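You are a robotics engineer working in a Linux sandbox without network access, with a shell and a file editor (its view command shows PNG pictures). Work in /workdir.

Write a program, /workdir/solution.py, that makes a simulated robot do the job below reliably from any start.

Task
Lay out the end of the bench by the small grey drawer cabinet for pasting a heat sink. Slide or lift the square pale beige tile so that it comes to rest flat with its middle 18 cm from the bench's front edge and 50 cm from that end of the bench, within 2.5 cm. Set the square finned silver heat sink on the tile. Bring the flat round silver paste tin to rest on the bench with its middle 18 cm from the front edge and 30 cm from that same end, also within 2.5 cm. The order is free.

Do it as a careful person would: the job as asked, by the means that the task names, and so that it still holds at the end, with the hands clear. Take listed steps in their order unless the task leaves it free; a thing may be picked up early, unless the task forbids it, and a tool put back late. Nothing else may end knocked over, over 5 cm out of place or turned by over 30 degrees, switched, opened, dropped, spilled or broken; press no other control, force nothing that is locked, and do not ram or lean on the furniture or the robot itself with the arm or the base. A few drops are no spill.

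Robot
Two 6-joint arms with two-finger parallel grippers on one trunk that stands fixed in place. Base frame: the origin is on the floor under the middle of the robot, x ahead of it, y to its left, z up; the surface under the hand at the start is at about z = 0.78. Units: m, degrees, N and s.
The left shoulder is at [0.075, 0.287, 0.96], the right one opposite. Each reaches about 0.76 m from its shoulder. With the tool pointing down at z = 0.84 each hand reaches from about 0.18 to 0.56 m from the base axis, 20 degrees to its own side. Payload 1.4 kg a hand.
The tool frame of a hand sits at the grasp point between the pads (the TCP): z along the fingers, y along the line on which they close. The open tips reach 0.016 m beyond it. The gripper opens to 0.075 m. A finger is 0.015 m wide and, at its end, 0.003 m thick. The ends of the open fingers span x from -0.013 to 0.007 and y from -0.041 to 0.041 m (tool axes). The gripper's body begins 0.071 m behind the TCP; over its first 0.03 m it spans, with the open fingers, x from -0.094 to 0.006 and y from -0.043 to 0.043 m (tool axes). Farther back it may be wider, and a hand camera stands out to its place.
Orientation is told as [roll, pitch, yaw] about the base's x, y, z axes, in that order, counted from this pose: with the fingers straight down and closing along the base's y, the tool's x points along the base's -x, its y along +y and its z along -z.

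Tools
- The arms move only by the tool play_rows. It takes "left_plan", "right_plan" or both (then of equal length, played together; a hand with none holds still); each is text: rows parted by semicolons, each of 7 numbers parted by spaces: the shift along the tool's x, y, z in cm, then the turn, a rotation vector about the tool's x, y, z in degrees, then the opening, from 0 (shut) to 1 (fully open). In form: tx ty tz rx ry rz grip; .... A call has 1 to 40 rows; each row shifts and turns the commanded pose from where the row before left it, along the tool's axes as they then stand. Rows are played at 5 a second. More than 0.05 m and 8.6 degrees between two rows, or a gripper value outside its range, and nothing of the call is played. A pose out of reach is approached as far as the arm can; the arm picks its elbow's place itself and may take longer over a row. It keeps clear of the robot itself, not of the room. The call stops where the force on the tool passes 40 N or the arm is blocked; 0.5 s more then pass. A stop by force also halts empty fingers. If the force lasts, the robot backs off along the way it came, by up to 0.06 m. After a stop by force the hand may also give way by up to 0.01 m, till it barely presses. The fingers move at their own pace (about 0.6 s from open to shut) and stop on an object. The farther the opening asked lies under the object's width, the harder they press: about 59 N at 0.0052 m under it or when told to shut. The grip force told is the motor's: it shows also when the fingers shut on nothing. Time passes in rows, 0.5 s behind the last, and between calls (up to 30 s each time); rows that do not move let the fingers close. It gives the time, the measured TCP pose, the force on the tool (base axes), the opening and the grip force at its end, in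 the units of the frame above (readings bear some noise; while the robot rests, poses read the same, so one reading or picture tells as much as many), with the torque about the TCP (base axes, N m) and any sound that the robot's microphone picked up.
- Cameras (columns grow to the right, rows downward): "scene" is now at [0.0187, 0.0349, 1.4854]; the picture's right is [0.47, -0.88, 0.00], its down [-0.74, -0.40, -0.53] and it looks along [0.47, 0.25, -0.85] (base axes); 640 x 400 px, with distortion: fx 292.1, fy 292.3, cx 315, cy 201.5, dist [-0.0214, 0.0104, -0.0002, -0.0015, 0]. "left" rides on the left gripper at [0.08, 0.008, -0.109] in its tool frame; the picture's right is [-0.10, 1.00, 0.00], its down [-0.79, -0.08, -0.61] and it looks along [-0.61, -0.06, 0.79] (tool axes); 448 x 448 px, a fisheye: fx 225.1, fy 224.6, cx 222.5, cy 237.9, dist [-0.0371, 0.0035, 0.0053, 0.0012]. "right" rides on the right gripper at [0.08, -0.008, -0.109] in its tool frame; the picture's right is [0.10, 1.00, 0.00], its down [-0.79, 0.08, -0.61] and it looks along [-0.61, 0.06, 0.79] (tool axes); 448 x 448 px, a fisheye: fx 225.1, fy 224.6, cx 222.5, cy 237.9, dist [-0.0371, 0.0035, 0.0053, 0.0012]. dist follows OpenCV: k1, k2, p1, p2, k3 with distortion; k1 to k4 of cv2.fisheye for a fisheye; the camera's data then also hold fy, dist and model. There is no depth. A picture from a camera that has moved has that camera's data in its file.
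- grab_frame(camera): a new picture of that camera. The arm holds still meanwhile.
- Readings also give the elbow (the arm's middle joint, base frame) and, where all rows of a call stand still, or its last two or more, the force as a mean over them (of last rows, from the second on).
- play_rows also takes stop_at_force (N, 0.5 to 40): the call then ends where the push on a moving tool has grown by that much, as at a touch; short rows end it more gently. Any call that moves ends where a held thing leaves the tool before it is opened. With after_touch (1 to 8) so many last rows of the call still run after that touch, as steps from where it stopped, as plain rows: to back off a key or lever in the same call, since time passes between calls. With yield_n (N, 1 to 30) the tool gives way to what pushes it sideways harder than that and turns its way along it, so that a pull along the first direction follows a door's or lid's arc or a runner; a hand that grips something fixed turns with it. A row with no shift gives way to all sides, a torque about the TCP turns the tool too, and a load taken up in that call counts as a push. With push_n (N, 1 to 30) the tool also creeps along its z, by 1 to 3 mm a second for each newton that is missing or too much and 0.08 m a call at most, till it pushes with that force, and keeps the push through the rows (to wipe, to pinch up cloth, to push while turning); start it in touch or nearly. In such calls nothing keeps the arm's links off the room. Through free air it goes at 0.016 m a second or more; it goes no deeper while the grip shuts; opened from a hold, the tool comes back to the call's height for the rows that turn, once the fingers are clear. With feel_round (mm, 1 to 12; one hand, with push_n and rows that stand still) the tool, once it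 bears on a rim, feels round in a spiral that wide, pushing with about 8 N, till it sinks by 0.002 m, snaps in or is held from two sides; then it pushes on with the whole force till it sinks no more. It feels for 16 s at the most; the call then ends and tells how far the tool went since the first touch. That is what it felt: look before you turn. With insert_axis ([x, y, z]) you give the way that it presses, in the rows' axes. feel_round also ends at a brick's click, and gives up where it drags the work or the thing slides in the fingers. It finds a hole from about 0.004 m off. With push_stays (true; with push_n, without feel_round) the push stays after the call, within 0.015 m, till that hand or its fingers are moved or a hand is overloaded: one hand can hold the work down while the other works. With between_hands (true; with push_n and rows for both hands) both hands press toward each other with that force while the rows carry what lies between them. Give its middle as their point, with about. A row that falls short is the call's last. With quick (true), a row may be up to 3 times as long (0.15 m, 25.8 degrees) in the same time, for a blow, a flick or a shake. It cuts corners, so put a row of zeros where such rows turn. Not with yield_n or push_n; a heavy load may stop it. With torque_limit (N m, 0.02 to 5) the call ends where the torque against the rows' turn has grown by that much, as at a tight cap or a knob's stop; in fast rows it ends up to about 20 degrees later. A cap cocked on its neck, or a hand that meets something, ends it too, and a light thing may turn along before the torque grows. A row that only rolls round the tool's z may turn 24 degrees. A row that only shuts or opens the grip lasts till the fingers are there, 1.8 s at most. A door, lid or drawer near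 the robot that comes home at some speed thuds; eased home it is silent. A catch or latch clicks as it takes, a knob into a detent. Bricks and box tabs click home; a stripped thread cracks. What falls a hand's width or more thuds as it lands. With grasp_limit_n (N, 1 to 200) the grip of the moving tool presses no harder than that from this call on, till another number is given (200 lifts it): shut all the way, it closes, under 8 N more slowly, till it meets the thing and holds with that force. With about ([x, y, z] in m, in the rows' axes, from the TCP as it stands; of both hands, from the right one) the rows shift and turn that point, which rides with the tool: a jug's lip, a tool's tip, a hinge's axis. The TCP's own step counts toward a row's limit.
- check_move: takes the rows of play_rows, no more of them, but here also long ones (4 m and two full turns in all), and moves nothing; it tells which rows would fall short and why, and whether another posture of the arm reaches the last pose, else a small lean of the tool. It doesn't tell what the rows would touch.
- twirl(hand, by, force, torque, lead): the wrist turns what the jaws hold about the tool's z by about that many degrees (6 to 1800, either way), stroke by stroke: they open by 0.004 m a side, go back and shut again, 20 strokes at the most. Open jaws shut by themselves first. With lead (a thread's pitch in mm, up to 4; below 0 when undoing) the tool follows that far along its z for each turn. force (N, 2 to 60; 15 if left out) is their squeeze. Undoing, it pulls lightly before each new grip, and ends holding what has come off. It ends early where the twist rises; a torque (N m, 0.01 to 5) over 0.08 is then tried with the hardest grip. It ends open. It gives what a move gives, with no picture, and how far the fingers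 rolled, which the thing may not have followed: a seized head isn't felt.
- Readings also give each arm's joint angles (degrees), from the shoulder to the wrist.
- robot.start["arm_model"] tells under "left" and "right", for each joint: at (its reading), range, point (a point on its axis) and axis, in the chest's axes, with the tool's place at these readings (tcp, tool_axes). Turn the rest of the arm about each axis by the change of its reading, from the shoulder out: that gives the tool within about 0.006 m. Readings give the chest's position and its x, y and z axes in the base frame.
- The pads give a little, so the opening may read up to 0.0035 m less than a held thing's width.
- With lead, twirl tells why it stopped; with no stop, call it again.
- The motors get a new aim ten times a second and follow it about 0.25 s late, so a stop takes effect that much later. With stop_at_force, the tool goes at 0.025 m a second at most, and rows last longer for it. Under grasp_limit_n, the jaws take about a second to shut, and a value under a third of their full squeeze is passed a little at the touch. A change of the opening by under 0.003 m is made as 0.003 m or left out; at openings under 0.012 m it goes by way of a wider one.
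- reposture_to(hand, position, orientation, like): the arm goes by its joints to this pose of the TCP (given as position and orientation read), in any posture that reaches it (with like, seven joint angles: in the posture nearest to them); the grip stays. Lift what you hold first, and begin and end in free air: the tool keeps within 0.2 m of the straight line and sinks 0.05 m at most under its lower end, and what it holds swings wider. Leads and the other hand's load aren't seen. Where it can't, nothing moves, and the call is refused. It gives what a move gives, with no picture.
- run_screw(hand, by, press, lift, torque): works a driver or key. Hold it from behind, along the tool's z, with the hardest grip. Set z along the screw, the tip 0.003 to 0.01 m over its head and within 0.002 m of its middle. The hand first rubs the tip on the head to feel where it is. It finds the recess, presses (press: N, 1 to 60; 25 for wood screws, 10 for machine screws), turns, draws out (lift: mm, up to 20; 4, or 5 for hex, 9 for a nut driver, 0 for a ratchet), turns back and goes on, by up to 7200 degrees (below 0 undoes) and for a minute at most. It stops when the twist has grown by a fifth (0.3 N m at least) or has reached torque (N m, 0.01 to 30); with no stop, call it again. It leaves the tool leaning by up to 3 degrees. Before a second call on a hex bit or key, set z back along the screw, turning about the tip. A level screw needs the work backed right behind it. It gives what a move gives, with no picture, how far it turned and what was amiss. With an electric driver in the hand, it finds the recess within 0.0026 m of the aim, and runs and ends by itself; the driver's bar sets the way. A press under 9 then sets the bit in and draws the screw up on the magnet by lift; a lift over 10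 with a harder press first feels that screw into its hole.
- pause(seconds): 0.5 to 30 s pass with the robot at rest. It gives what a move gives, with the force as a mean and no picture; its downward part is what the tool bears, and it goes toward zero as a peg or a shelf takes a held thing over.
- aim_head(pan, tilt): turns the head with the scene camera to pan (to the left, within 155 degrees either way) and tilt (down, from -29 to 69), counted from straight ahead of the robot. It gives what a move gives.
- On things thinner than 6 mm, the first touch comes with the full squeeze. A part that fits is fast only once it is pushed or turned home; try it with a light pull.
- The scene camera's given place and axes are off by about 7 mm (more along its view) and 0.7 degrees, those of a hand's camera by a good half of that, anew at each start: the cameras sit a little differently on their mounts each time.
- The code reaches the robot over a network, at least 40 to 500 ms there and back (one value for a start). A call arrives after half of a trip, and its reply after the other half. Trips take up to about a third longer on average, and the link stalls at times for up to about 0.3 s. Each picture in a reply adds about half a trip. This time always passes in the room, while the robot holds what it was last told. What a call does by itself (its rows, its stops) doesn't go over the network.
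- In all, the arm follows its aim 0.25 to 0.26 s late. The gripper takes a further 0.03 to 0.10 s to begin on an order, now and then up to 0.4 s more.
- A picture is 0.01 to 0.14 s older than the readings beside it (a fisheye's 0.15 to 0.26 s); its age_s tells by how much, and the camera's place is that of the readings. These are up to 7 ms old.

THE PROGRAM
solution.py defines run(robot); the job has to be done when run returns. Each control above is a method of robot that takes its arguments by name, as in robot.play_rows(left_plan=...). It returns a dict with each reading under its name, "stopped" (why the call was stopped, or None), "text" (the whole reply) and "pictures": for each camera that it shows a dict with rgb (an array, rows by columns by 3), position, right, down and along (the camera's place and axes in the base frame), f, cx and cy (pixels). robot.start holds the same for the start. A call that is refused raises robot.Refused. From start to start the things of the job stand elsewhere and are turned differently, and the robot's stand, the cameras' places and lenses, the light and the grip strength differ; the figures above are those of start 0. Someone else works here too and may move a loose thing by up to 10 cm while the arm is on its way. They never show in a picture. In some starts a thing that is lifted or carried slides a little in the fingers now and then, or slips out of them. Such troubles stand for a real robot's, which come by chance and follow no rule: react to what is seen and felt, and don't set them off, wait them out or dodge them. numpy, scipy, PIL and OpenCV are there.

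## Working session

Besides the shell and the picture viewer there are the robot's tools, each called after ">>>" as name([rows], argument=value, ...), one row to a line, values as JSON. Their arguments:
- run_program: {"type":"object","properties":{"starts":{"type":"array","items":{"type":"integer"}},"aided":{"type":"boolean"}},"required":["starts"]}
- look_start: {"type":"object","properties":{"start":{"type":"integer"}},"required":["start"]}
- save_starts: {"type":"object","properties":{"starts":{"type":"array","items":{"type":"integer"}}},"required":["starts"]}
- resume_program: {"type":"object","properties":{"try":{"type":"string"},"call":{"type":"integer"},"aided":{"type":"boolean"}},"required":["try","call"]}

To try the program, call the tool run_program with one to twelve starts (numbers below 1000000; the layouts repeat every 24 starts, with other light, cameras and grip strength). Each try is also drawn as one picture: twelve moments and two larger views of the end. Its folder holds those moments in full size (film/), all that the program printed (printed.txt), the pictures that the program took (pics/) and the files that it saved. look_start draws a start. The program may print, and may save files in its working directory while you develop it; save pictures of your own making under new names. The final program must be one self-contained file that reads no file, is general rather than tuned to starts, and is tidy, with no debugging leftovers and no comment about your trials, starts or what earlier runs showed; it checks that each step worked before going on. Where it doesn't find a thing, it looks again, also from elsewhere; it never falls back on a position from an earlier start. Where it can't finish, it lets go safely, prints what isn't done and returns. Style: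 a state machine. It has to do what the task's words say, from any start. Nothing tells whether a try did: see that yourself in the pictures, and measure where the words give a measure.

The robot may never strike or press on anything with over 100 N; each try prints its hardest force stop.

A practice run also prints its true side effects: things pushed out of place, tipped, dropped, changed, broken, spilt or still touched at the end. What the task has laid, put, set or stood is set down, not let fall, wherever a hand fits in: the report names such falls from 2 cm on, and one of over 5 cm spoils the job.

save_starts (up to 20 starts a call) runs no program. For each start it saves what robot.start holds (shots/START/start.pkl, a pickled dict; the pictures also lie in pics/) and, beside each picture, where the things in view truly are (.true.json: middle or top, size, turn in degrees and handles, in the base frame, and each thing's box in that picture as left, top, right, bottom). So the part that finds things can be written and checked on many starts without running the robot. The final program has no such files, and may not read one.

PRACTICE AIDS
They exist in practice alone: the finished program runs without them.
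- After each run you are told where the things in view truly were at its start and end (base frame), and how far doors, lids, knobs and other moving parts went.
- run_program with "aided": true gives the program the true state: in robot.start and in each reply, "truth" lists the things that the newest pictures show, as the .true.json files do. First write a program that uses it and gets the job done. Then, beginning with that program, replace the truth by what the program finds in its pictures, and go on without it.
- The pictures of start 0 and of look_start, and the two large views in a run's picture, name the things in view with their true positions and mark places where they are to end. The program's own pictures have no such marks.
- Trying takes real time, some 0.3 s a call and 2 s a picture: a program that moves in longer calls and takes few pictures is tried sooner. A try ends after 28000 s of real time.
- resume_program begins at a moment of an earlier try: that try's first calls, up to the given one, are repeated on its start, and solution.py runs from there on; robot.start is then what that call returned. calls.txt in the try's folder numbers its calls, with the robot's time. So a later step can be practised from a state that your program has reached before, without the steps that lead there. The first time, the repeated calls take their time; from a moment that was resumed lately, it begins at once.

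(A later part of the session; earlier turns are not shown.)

View /workdir/v/a.png

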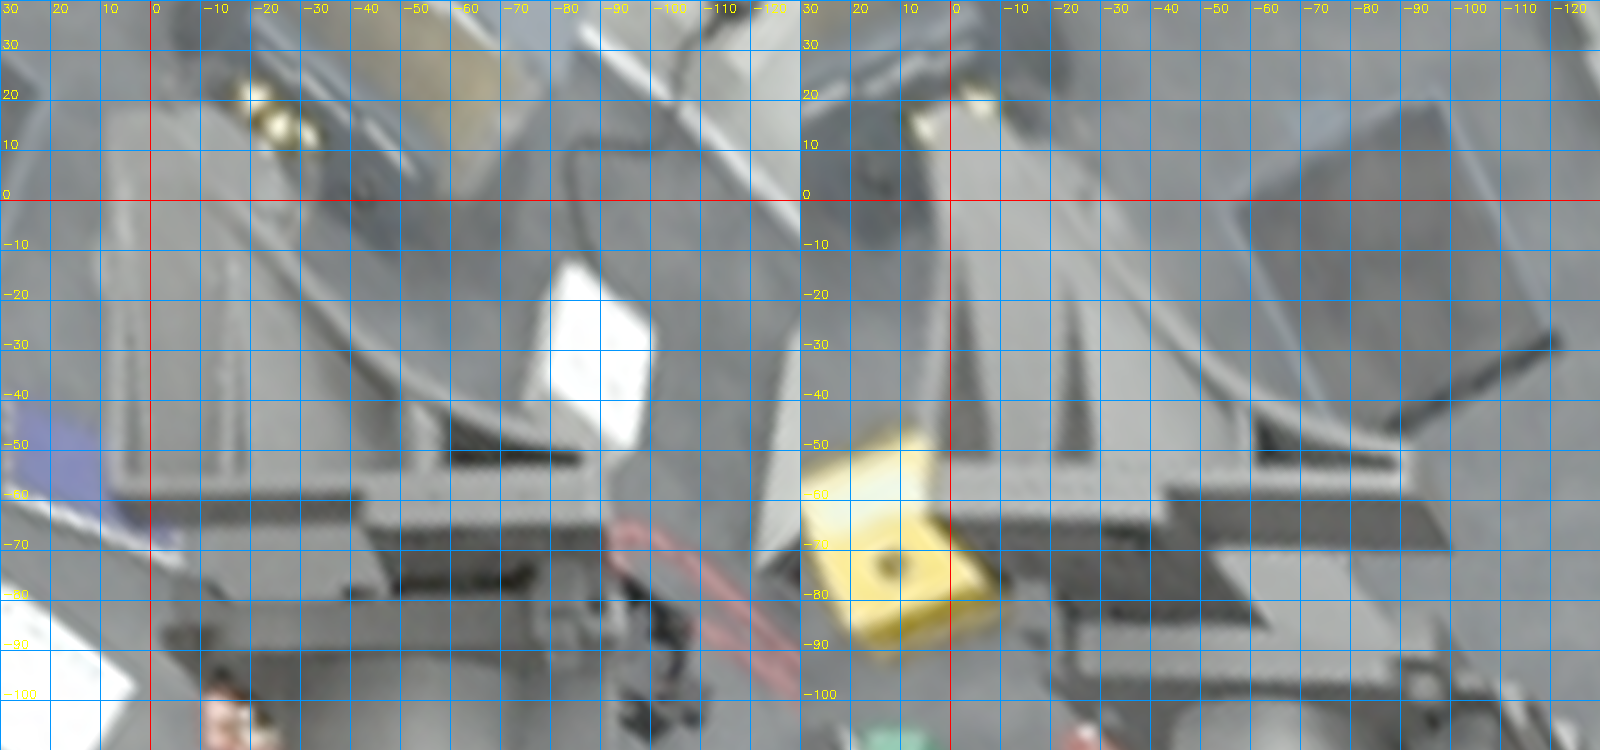

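```bash
cd /workdir && ls src dev && wc -l src/*.py && cat build.sh && cat src/60_plan.py
```

```text
dev:
base.py
brief.sh
cam.py
clutter.pkl
debug.py
e1.py
e2.py
e3.py
e4.py
e5.py
e6.py
exp1.py
lib.py
ov.py
pics.py
show.sh
simarm.py
t1.py
t10.py
t11.py
t12.py
t13.py
t14.py
t15.py
t16.py
t17.py
t18.py
t19.py
t2.py
t20.py
t21.py
t22.py
t23.py
t24.py
t25.py
t26.py
t27.py
t28.py
t29.py
t3.py
t30.py
t31.py
t32.py
t33.py
t34.py
t35.py
t36.py
t4.py
t5.py
t6.py
t7.py
t8.py
t9.py
worlds.py

src:
10_head.py
20_view.py
30_bench.py
40_eye.py
45_world.py
50_kin.py
60_plan.py
70_arm.py
80_job.py
  113 src/10_head.py
  170 src/20_view.py
   98 src/30_bench.py
  210 src/40_eye.py
  123 src/45_world.py
   70 src/50_kin.py
  383 src/60_plan.py
  172 src/70_arm.py
  327 src/80_job.py
 1666 total
#!/bin/sh
cd /workdir
if [ "$1" = final ]; then cat src/*.py > solution.py; else (cat src/*.py; sed 's/VERBOSE/0/' dev/debug.py) > solution.py; fi
python3 -c "compile(open('/workdir/solution.py').read(),'s','exec')"


# ---------------------------------------------------------------- planning

FINGERTIP = np.array([0.006, 0.0, 0.016])
PAD = np.array([-0.003, 0.0, 0.007])
GRIP_HEIGHT = 0.005
PUSH_HEIGHT = 0.002
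CARRY_HEIGHT = 0.013
OVER_TILE = 0.02
GRIP_TILTS = (10, 20, 30, 35, 40, 44, 48)
MIN_CLEARANCE = 0.006
MIN_SPARE = 0.02
IN_EASY_REACH = (0.42, 0.0)


def gripper_balls(opening):
    """The gripper as balls (x, y, z, radius) in the tool's frame: the fingers, and all that is behind them."""
    fingers = []
    for z in (0.016, 0.006, -0.004, -0.016, -0.03, -0.048, -0.064):
        outer = np.interp(z, *FINGER_OUTER_EDGE[::-1, [2, 1]].T) - (FULL_OPENING - opening) / 2
        far = np.interp(z, [-0.064, -0.03, 0.0, 0.016], [-0.056, -0.038, -0.02, -0.006])
        fingers += [(x, side * y, z, 0.0) for side in (1, -1)
                    for x, y in ((0.006, outer), (0.006, opening / 2), ((far + 0.006) / 2, outer), (far, opening / 2))]
    carriage = np.linspace(-1, 1, 9) * (opening / 2 + 0.02)
    body = [(x, y, -0.076, 0.01) for x in (-0.084, -0.004) for y in carriage]
    body += [(x, y, -0.076, 0.01) for x in (-0.064, -0.044, -0.024) for y in carriage[[0, -1]]]
    body += [(x, y, -0.091, 0.01) for x in (-0.084, -0.004) for y in (-0.033, -0.011, 0.011, 0.033)]
    body += [(-0.044, 0, -0.125, 0.035), (-0.044, 0, -0.166, 0.04), (0.088, 0, -0.119, 0.02), (0.045, 0, -0.115, 0.01)]
    return np.array(fingers), np.array(body)


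def wrist_balls(link, poses):
    """The wrist's two motors as balls (x, y, z, radius) at each pose; one stands out away from the shoulder."""
    centre = tool_points(poses, link.wrist)
    side = np.cross(UP, centre - link.base)
    out = np.cross([pose.axes[:, 2] for pose in poses], side)
    side, out = side / length(side)[:, None], out / length(out)[:, None]
    balls = np.array([(0.055, 0, 0, 0.034), (0, 0, -0.074, 0.055),
                      *[(0.089, *0.019 * heading(angle), 0.014) for angle in np.arange(6) * np.pi / 3]])
    return centre[:, None] + balls[:, :3] @ np.stack([out, side, np.cross(out, side)], axis=1), balls[:, 3]


def tool_points(poses, points):
    return np.array([pose.apply(points) for pose in poses])


def clearance(world, arm, poses, opening, handled=()):
    """The hand's least distance from anything at each pose; the fingers may touch the handled things."""
    fingers, body = gripper_balls(opening)
    gaps = world.gap(tool_points(poses, fingers[:, :3]), handled).min(axis=1)
    for points, radii in ((tool_points(poses, body[:, :3]), body[:, 3]), wrist_balls(arm.link, poses)):
        gaps = np.minimum(gaps, (np.minimum(world.gap(points), points[..., 2] - BENCH_Z) - radii).min(axis=1))
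    return gaps


def tip_pose(xy, z, axes, opening=0.0):
    """The pose with the middle between the fingertips over xy and the lower tip at height z."""
    droop = abs(axes[2, 1]) * (opening / 2 + 0.003)
    return Pose(at_height(xy, z + droop) - axes @ FINGERTIP, axes)


def between(start, end, step, angle_step=0.1):
    """Poses along the straight line from start (left out) to end."""
    spin = rotvec(end.axes @ start.axes.T)
    count = int(np.ceil(max(length(end.position - start.position) / step, length(spin) / angle_step, 1)))
    return [Pose(start.position + share * (end.position - start.position), turn(share * spin) @ start.axes)
            for share in np.arange(1, count + 1) / count]


def forward(pose):
    """The level direction in which the hand camera looks."""
    return heading(bearing(pose.axes[:, 1]) - np.pi / 2)


def approach_to(world, arm, contact, thing, opening):
    """Where to look from afar and where to hover before the fingers go down to contact; None if there is no room."""
    rise = thing.top + 0.012 - contact.apply(FINGERTIP)[2]
    hover = contact.shifted(UP * max(rise, 0.02))
    options = []
    for back, aside, up in itertools.product((0.05, 0.08), (0.0, 0.04, -0.04), (0.035, 0.055)):
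        shift = at_height(-back * forward(contact) + aside * contact.axes[:2, 1], up)
        far = hover.shifted(shift)
        way = between(hover, far, 0.015)
        gaps = clearance(world, arm, way, opening)
        if min(arm.spare(far), arm.spare(hover)) > MIN_SPARE / 2 and gaps.min() > MIN_CLEARANCE:
            options.append((min(gaps[-1], 0.045) - 0.05 * length(shift), far))
    return (max(options, key=lambda option: option[0])[1], hover) if options else None


@dataclass
class Push:
    hand: str
    thing: Thing
    goal: np.ndarray
    opening: float
    contact: Pose
    far: Pose = None
    hover: Pose = None


@dataclass
class Carry:
    hand: str
    thing: Thing
    goal: Thing
    contact: Pose
    far: Pose
    hover: Pose
    route: list
    opening: float = FULL_OPENING


def push_start(thing, way, axes, opening):
    """The pose with both fingertips just behind the thing, straddling the line along which it is to go."""
    ends = np.array([[x, side * (opening / 2 + 0.001), z] for side in (1, -1)
                     for x, z in ((0.006, 0.016), (-0.012, 0.016), (0.006, 0.016 - thing.shape.height))])
    pose = tip_pose(thing.xy, BENCH_Z + PUSH_HEIGHT, axes, opening)
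    backs = np.arange(0.0, 0.12, 0.001)
    gaps = thing.gap(pose.apply(ends)[None, :, :2] - backs[:, None, None] * way).min(axis=1)
    return pose.shifted(at_height(-way * backs[np.flatnonzero(gaps < 0.007)[-1] + 1], 0.0))


def push_length(world, arm, push, way, most):
    """How far this push can go, and the least clearance and spare reach on the way."""
    thing, others = push.thing, world.without(push.thing.shape)
    steps = np.linspace(0, most, int(most / 0.015) + 2)
    poses = [push.contact.shifted(at_height(way * step, 0.0)) for step in steps]
    spare = np.array([arm.spare(pose.shifted(at_height(way * 0.012, 0.0))) for pose in poses])
    gaps = clearance(others, arm, poses, push.opening)
    gaps[0] = min(gaps[0], clearance(world, arm, poses[:1], push.opening, [thing.shape])[0])
    outline = np.vstack([thing.outline(24)[0], thing.corners()])
    room = others.gap(at_height(outline + steps[:, None, None] * way, BENCH_Z)).min(axis=1)
    edge_room = np.minimum(*world.bench.measure(thing.xy + steps[:, None] * way))
    free = ((spare > MIN_SPARE) & (gaps > MIN_CLEARANCE) & (room > min(0.01, room[0] - 0.001))
            & (edge_room > min(thing.shape.width / 2, edge_room[0] - 0.001)))
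    count = len(free) if free.all() else int(np.argmin(free))
    return (steps[count - 1], gaps[:count].min(), spare[:count].min()) if count else (0.0, 0.0, 0.0)


def pushes(world, arms, thing, course, distance):
    """The two-finger pushes along a course that are at most this long, each with its worth.

    Pulling shows the thing best, but slanted fingers ride up in a pull; upright ones hide what they push ahead.
    """
    way, low = heading(course), thing.shape == TILE
    opening = FULL_OPENING if low else 0.5 * thing.shape.width
    leans = (0,) if low else (0, 8, -8, 16, -16)
    for hand, pulls, tilt, lean in itertools.product(HANDS, (True, False), (0, 8, 16, 24, 32, 40), leans):
        axes = tool_axes(course + np.pi * pulls, np.radians(tilt), np.radians(lean))
        push = Push(hand, thing, thing.xy, opening, push_start(thing, way, axes, opening))
        if arms[hand].spare(push.contact) > MIN_SPARE and (pulls or tilt >= 24):
            travel, gap, spare = push_length(world, arms[hand], push, way, distance)
            worth = np.interp(tilt, (0, 8, 32, 40), (0.16, 0.2, 0.05, -0.3)) if pulls else 0.005 * (24 - tilt)
            worth += 15 * min(gap, 0.02) + 6 * min(spare, 0.045) - 0.008 * abs(lean)
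            yield worth - 0.15 * arms[hand].distrust(push.contact), replace(push, goal=thing.xy + way * travel)


def straightened(world, arm, push, tip, axes):
    """The axes for a pull with the fingertips at tip: more upright if there is room, lest the fingers ride up."""
    upright = turn(0.1 * axes[:, 1]) @ axes
    if push.thing.shape != TILE or axes[:2, 2] @ forward(push.contact) < 0.25:
        return axes
    pose = tip_pose(tip, BENCH_Z + PUSH_HEIGHT, upright)
    roomy = arm.spare(pose) > 1.5 * MIN_SPARE and clearance(world, arm, [pose], push.opening, [TILE])[0] > 0.03
    return upright if roomy else axes


def best_push(world, arms, options):
    """Of these pushes, each with its worth, the best that there is room to approach."""
    for _, push in sorted(options, key=lambda option: -option[0]):
        arm, end = arms[push.hand], push.contact.shifted(at_height(push.goal - push.thing.xy, 0.0))
        approach = approach_to(world, arm, push.contact, push.thing, push.opening)
        if approach and arm.can_follow([*approach, push.contact, end]):
            return replace(push, far=approach[0], hover=approach[1])
    return None


def plan_push(world, arms, thing, goal, least_gain):
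    """The best straight push that takes a thing at least this share of the way to goal."""
    distance, options = length(goal - thing.xy), []
    for veer in np.radians([0, 20, -20, 40, -40, 60, -60]):
        for worth, push in pushes(world, arms, thing, bearing(goal - thing.xy) + veer, distance * np.cos(veer)):
            gain = 1 - length(goal - push.goal) / distance
            if gain > least_gain:
                options.append((gain + worth, push))
    return best_push(world, arms, options)


def grasp_choices(thing):
    """Lists of (yaw, skew, short, aside, lean): first the plain grasps, then those for tight places.

    The fingers may stand skew to a square thing, stop short of its middle, come down aside of it, or lean.
    """
    if thing.shape.is_round:
        yaws = np.radians(np.arange(-120, 121, 10))
        return (itertools.product(yaws, [0], [0], [0], [0]),
                itertools.product(yaws, [0], (0.003, 0.009), (0.006, -0.006), np.radians([0, 8, -8])))
    yaws, skews, shorts = thing.yaw + np.arange(4) * np.pi / 2, np.radians([0, 6, -6, 12, -12]), (0.0, 0.009, 0.018)
    return (itertools.product(yaws, skews, shorts, [0], [0]),
            itertools.product(yaws, skews[:3], shorts, (0.003, -0.003), [0]))


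def grasps(world, arm, thing):
    """Ways to take hold of a thing, best first: each with its worth, and the thing as the jaws will leave it."""
    handled = [thing.shape] + [TILE] * (thing.foot > BENCH_Z)
    found, most_room = [], 0.0
    for choices in grasp_choices(thing):
        for (yaw, skew, short, aside, lean), tilt in itertools.product(choices, GRIP_TILTS):
            gripped = replace(thing, xy=thing.xy + aside * heading(yaw + np.pi / 2), yaw=thing.yaw + skew)
            axes = tool_axes(yaw + skew, np.radians(tilt), lean)
            tip = gripped.xy - short * heading(yaw) + (axes @ (FINGERTIP - PAD))[:2]
            pose = tip_pose(tip, thing.foot + GRIP_HEIGHT, axes, FULL_OPENING)
            spare = arm.spare(pose)
            if spare < MIN_SPARE:
                continue
            gap = clearance(world, arm, [pose, pose.shifted(UP * 0.02)], FULL_OPENING, handled).min()
            if gap > MIN_CLEARANCE:
                most_room = max(most_room, gap)
                awkwardness = 1.2 * (abs(skew) + abs(lean)) + 12 * short + 20 * abs(aside) + (tilt / 80) ** 3
                awkwardness += 0.15 * arm.distrust(pose)
                found.append((50 * min(gap, 0.02) + 8 * min(spare, 0.06) - awkwardness, pose, gripped))
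        if most_room > 0.012:
            break
    return sorted(found, key=lambda grasp: -grasp[0])


def carried(grasp, thing, goal):
    """The tool's pose when the thing, held as in grasp, stands at goal."""
    pose = grasp.spun(goal.yaw - thing.yaw, at_height(thing.xy, 0.0))
    return pose.shifted(at_height(goal.xy - thing.xy, goal.foot - thing.foot))


def route_clearance(world, arm, grasp, thing, stations):
    """The least clearance of the gripper and of the thing in it, carried through the stations."""
    poses = [carried(grasp, thing, station) for station in stations]
    poses = [pose for a, b in zip(poses, poses[1:]) for pose in between(a, b, 0.015, 0.2)]
    load = grasp.local(np.vstack([at_height(thing.outline(16)[0], thing.foot), thing.block()]))
    others = world.without(thing.shape)
    load_gaps = others.gap(tool_points(poses, load)).min(axis=1)
    gaps = np.minimum(clearance(others, arm, poses, thing.shape.width), load_gaps)
    from_start = length(np.array([pose.position for pose in poses]) - poses[0].position)
    return (gaps + np.maximum(0.02 - from_start, 0.0)).min(), poses


def plan_route(world, arm, grasp, thing, goal):
    """Stations from over the thing to over its goal: low, round the other things rather than over them."""
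    way = (goal.xy - thing.xy) / max(length(goal.xy - thing.xy), 1e-6)
    detours = sorted(itertools.product((0.5, 0.25, 0.75, 0.0), np.arange(-5, 6) * 0.03), key=lambda d: abs(d[1]))
    cramped = world.cabinet_gap(thing.block() + UP * CARRY_HEIGHT).min() < 0.012
    for extra in (0.0, 0.008, 0.02):
        first = replace(thing, xy=thing.xy - 0.03 * cramped * forward(grasp), foot=thing.foot + CARRY_HEIGHT + extra)
        last = replace(goal, foot=goal.foot + max(CARRY_HEIGHT + extra, OVER_TILE * (goal.foot > BENCH_Z)))
        for share, aside in detours:
            xy = thing.xy + share * (goal.xy - thing.xy) + aside * np.array([-way[1], way[0]])
            via = replace(first, xy=xy, yaw=thing.yaw + share * (goal.yaw - thing.yaw))
            stations = [first, via, last]
            if goal.foot > BENCH_Z and length(goal.xy - xy) > 0.14:
                stations.insert(2, replace(last, xy=goal.xy + 0.13 * (xy - goal.xy) / length(goal.xy - xy)))
            elif goal.foot > BENCH_Z:
                stations = [replace(station, foot=last.foot) for station in stations]
            if min(world.bench.measure(xy)) < min(0.06, *world.bench.measure(thing.xy)) - 0.001:
                continue
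            gap, poses = route_clearance(world, arm, grasp, thing, stations)
            if gap > 0.011 and min(arm.spare(pose) for pose in poses) > MIN_SPARE:
                return stations
    return None


def landings(world, arm, grasp, thing, xy, foot):
    """The turns in which a held thing can be set down at xy, best first, each with its worth."""
    found = []
    for spin in np.radians(np.arange(-120, 121, 6)):
        goal = replace(thing, xy=xy, foot=foot, yaw=thing.yaw + spin)
        pose = carried(grasp, thing, goal)
        spare = min(arm.spare(pose), arm.spare(pose.shifted(UP * 0.04)))
        if spare > MIN_SPARE + 0.01:
            gap = clearance(world.moved(goal), arm, [pose], FULL_OPENING,
                            [thing.shape] + [TILE] * (foot > BENCH_Z))[0]
            askew = abs(wrap(goal.yaw - world.things[TILE].yaw, np.pi / 2)) if foot > BENCH_Z else 0.0
            if gap > MIN_CLEARANCE:
                found.append((20 * min(gap, 0.02) + 8 * min(spare, 0.06) - 0.05 * abs(spin) - 0.3 * askew, goal))
    return sorted(found, key=lambda landing: -landing[0])


def plan_carry(world, arms, shape, xy, foot=BENCH_Z):
    """The best way to pick a thing up and set it down at xy with one hand."""
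    thing = world.things[shape]
    options = []
    for hand in HANDS:
        tilts = set()
        for worth, grasp, gripped in grasps(world, arms[hand], thing):
            tilt = round(grasp.axes[2, 2], 2)
            if tilt not in tilts:
                tilts.add(tilt)
                options += [(worth + extra, hand, grasp, gripped, goal)
                            for extra, goal in landings(world, arms[hand], grasp, gripped, xy, foot)[:6:3]]
    for _, hand, grasp, gripped, goal in sorted(options, key=lambda option: -option[0])[:12]:
        approach = approach_to(world, arms[hand], grasp, thing, FULL_OPENING)
        route = approach and plan_route(world, arms[hand], grasp, gripped, goal)
        if route and arms[hand].can_follow([*approach, grasp, *(carried(grasp, gripped, at) for at in [*route, goal])]):
            return Carry(hand, thing, goal, grasp, *approach, route)
    return None


def carries_aside(world, arms, shape, keep_clear=()):
    """Ways to carry a thing to a free spot where it is easy to take again, away from the points in keep_clear."""
    if not any(grasps(world, arm, world.things[shape]) for arm in arms.values()):
        return
    grid = world.bench.place(*np.meshgrid(np.arange(0.08, 0.25, 0.03), np.arange(0.08, 0.72, 0.03))).reshape(-1, 2)
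    room = world.gap(at_height(grid, BENCH_Z), [shape])
    for xy in keep_clear:
        room = np.minimum(room, length(grid - xy) - TILE.radius)
    spots = grid[(room > shape.radius + 0.035) & (length(grid - world.things[shape].xy) > 0.05)]
    for spot in spots[np.argsort(length(spots - IN_EASY_REACH))][:16:2]:
        carry = plan_carry(world, arms, shape, spot)
        if carry:
            yield carry


def plan_delivery(world, arms, shape, xy, foot):
    """Carry a thing to xy; where no one hand reaches both places, carry it to where the other can take over."""
    if world.without(shape, *[TILE] * (foot > BENCH_Z)).gap(at_height(xy, BENCH_Z)) < shape.radius + 0.005:
        return None
    relays = (carry for carry in carries_aside(world, arms, shape)
              if plan_carry(world.moved(carry.goal), arms, shape, xy, foot))
    return plan_carry(world, arms, shape, xy, foot) or next(relays, None)


def goal_of(world, shape):
    """Where a thing belongs: its middle and the height of what it is to rest on."""
    if shape == SINK:
        return world.things[TILE].xy, world.things[TILE].top
    return world.bench.place(*GOALS[shape]), BENCH_Z


def plan_direct(world, arms, shape):
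    """A step that takes a thing all or most of the way to where it belongs."""
    xy, foot = goal_of(world, shape)
    if shape != TILE:
        return plan_delivery(world, arms, shape, xy, foot)
    return None if world.riders(TILE) else plan_push(world, arms, world.things[TILE], xy, 0.7)


def plan_nudge(world, arms, shape):
    """A short push in any direction to a place from which there is a direct step; the more room there, the better."""
    thing, options = world.things[shape], []
    for course, distance in itertools.product(np.radians(np.arange(0, 360, 15)), (0.04, 0.07)):
        there = replace(thing, xy=thing.xy + distance * heading(course))
        room = world.gap(at_height(there.xy, BENCH_Z), [shape]) - shape.radius
        full = [(worth + 15 * min(room, 0.04) - 3 * distance, push) for worth, push in
                pushes(world, arms, thing, course, distance) if length(push.goal - there.xy) < 0.001]
        if full and plan_direct(world.moved(there), arms, shape):
            options += full
    return best_push(world, arms, options)


def plan_prelude(world, arms, shape):
    """A push that isn't a dead end, for a thing that no one step takes to where it belongs."""
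    thing, goal = world.things[shape], goal_of(world, shape)[0]
    if thing.foot > BENCH_Z or world.riders(shape):
        return None
    if shape == TILE and (push := plan_push(world, arms, thing, goal, 0.15)):
        there = replace(thing, xy=push.goal)
        if plan_push(world.moved(there), arms, there, goal, 0.3):
            return push
    return plan_nudge(world, arms, shape)


def plans(world, arms, misplaced):
    """Steps that bring the job on, the most useful first; None stands for one that can't be done."""
    lane = list(np.linspace(world.things[TILE].xy, goal_of(world, TILE)[0], 9)) if TILE in misplaced else []
    tin_goal = goal_of(world, TIN)[0]
    waits = {TILE: False, SINK: TILE in misplaced or TILE not in world.things,
             TIN: any(length(tin_goal - xy) < TILE.radius + TIN.radius + 0.02 for xy in lane)}
    ready = [shape for shape in misplaced if not waits[shape]]
    for plan in (plan_direct, plan_prelude):
        for shape in ready:
            yield plan(world, arms, shape)
        for shape, blocker in itertools.product(ready, (SINK, TIN)):
            if blocker != shape and blocker in world.things and plan(world.without(blocker), arms, shape):
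                for carry in carries_aside(world, arms, blocker, lane + [tin_goal] * (shape == TIN)):
                    yield carry if plan(world.moved(carry.goal), arms, shape) else None
```

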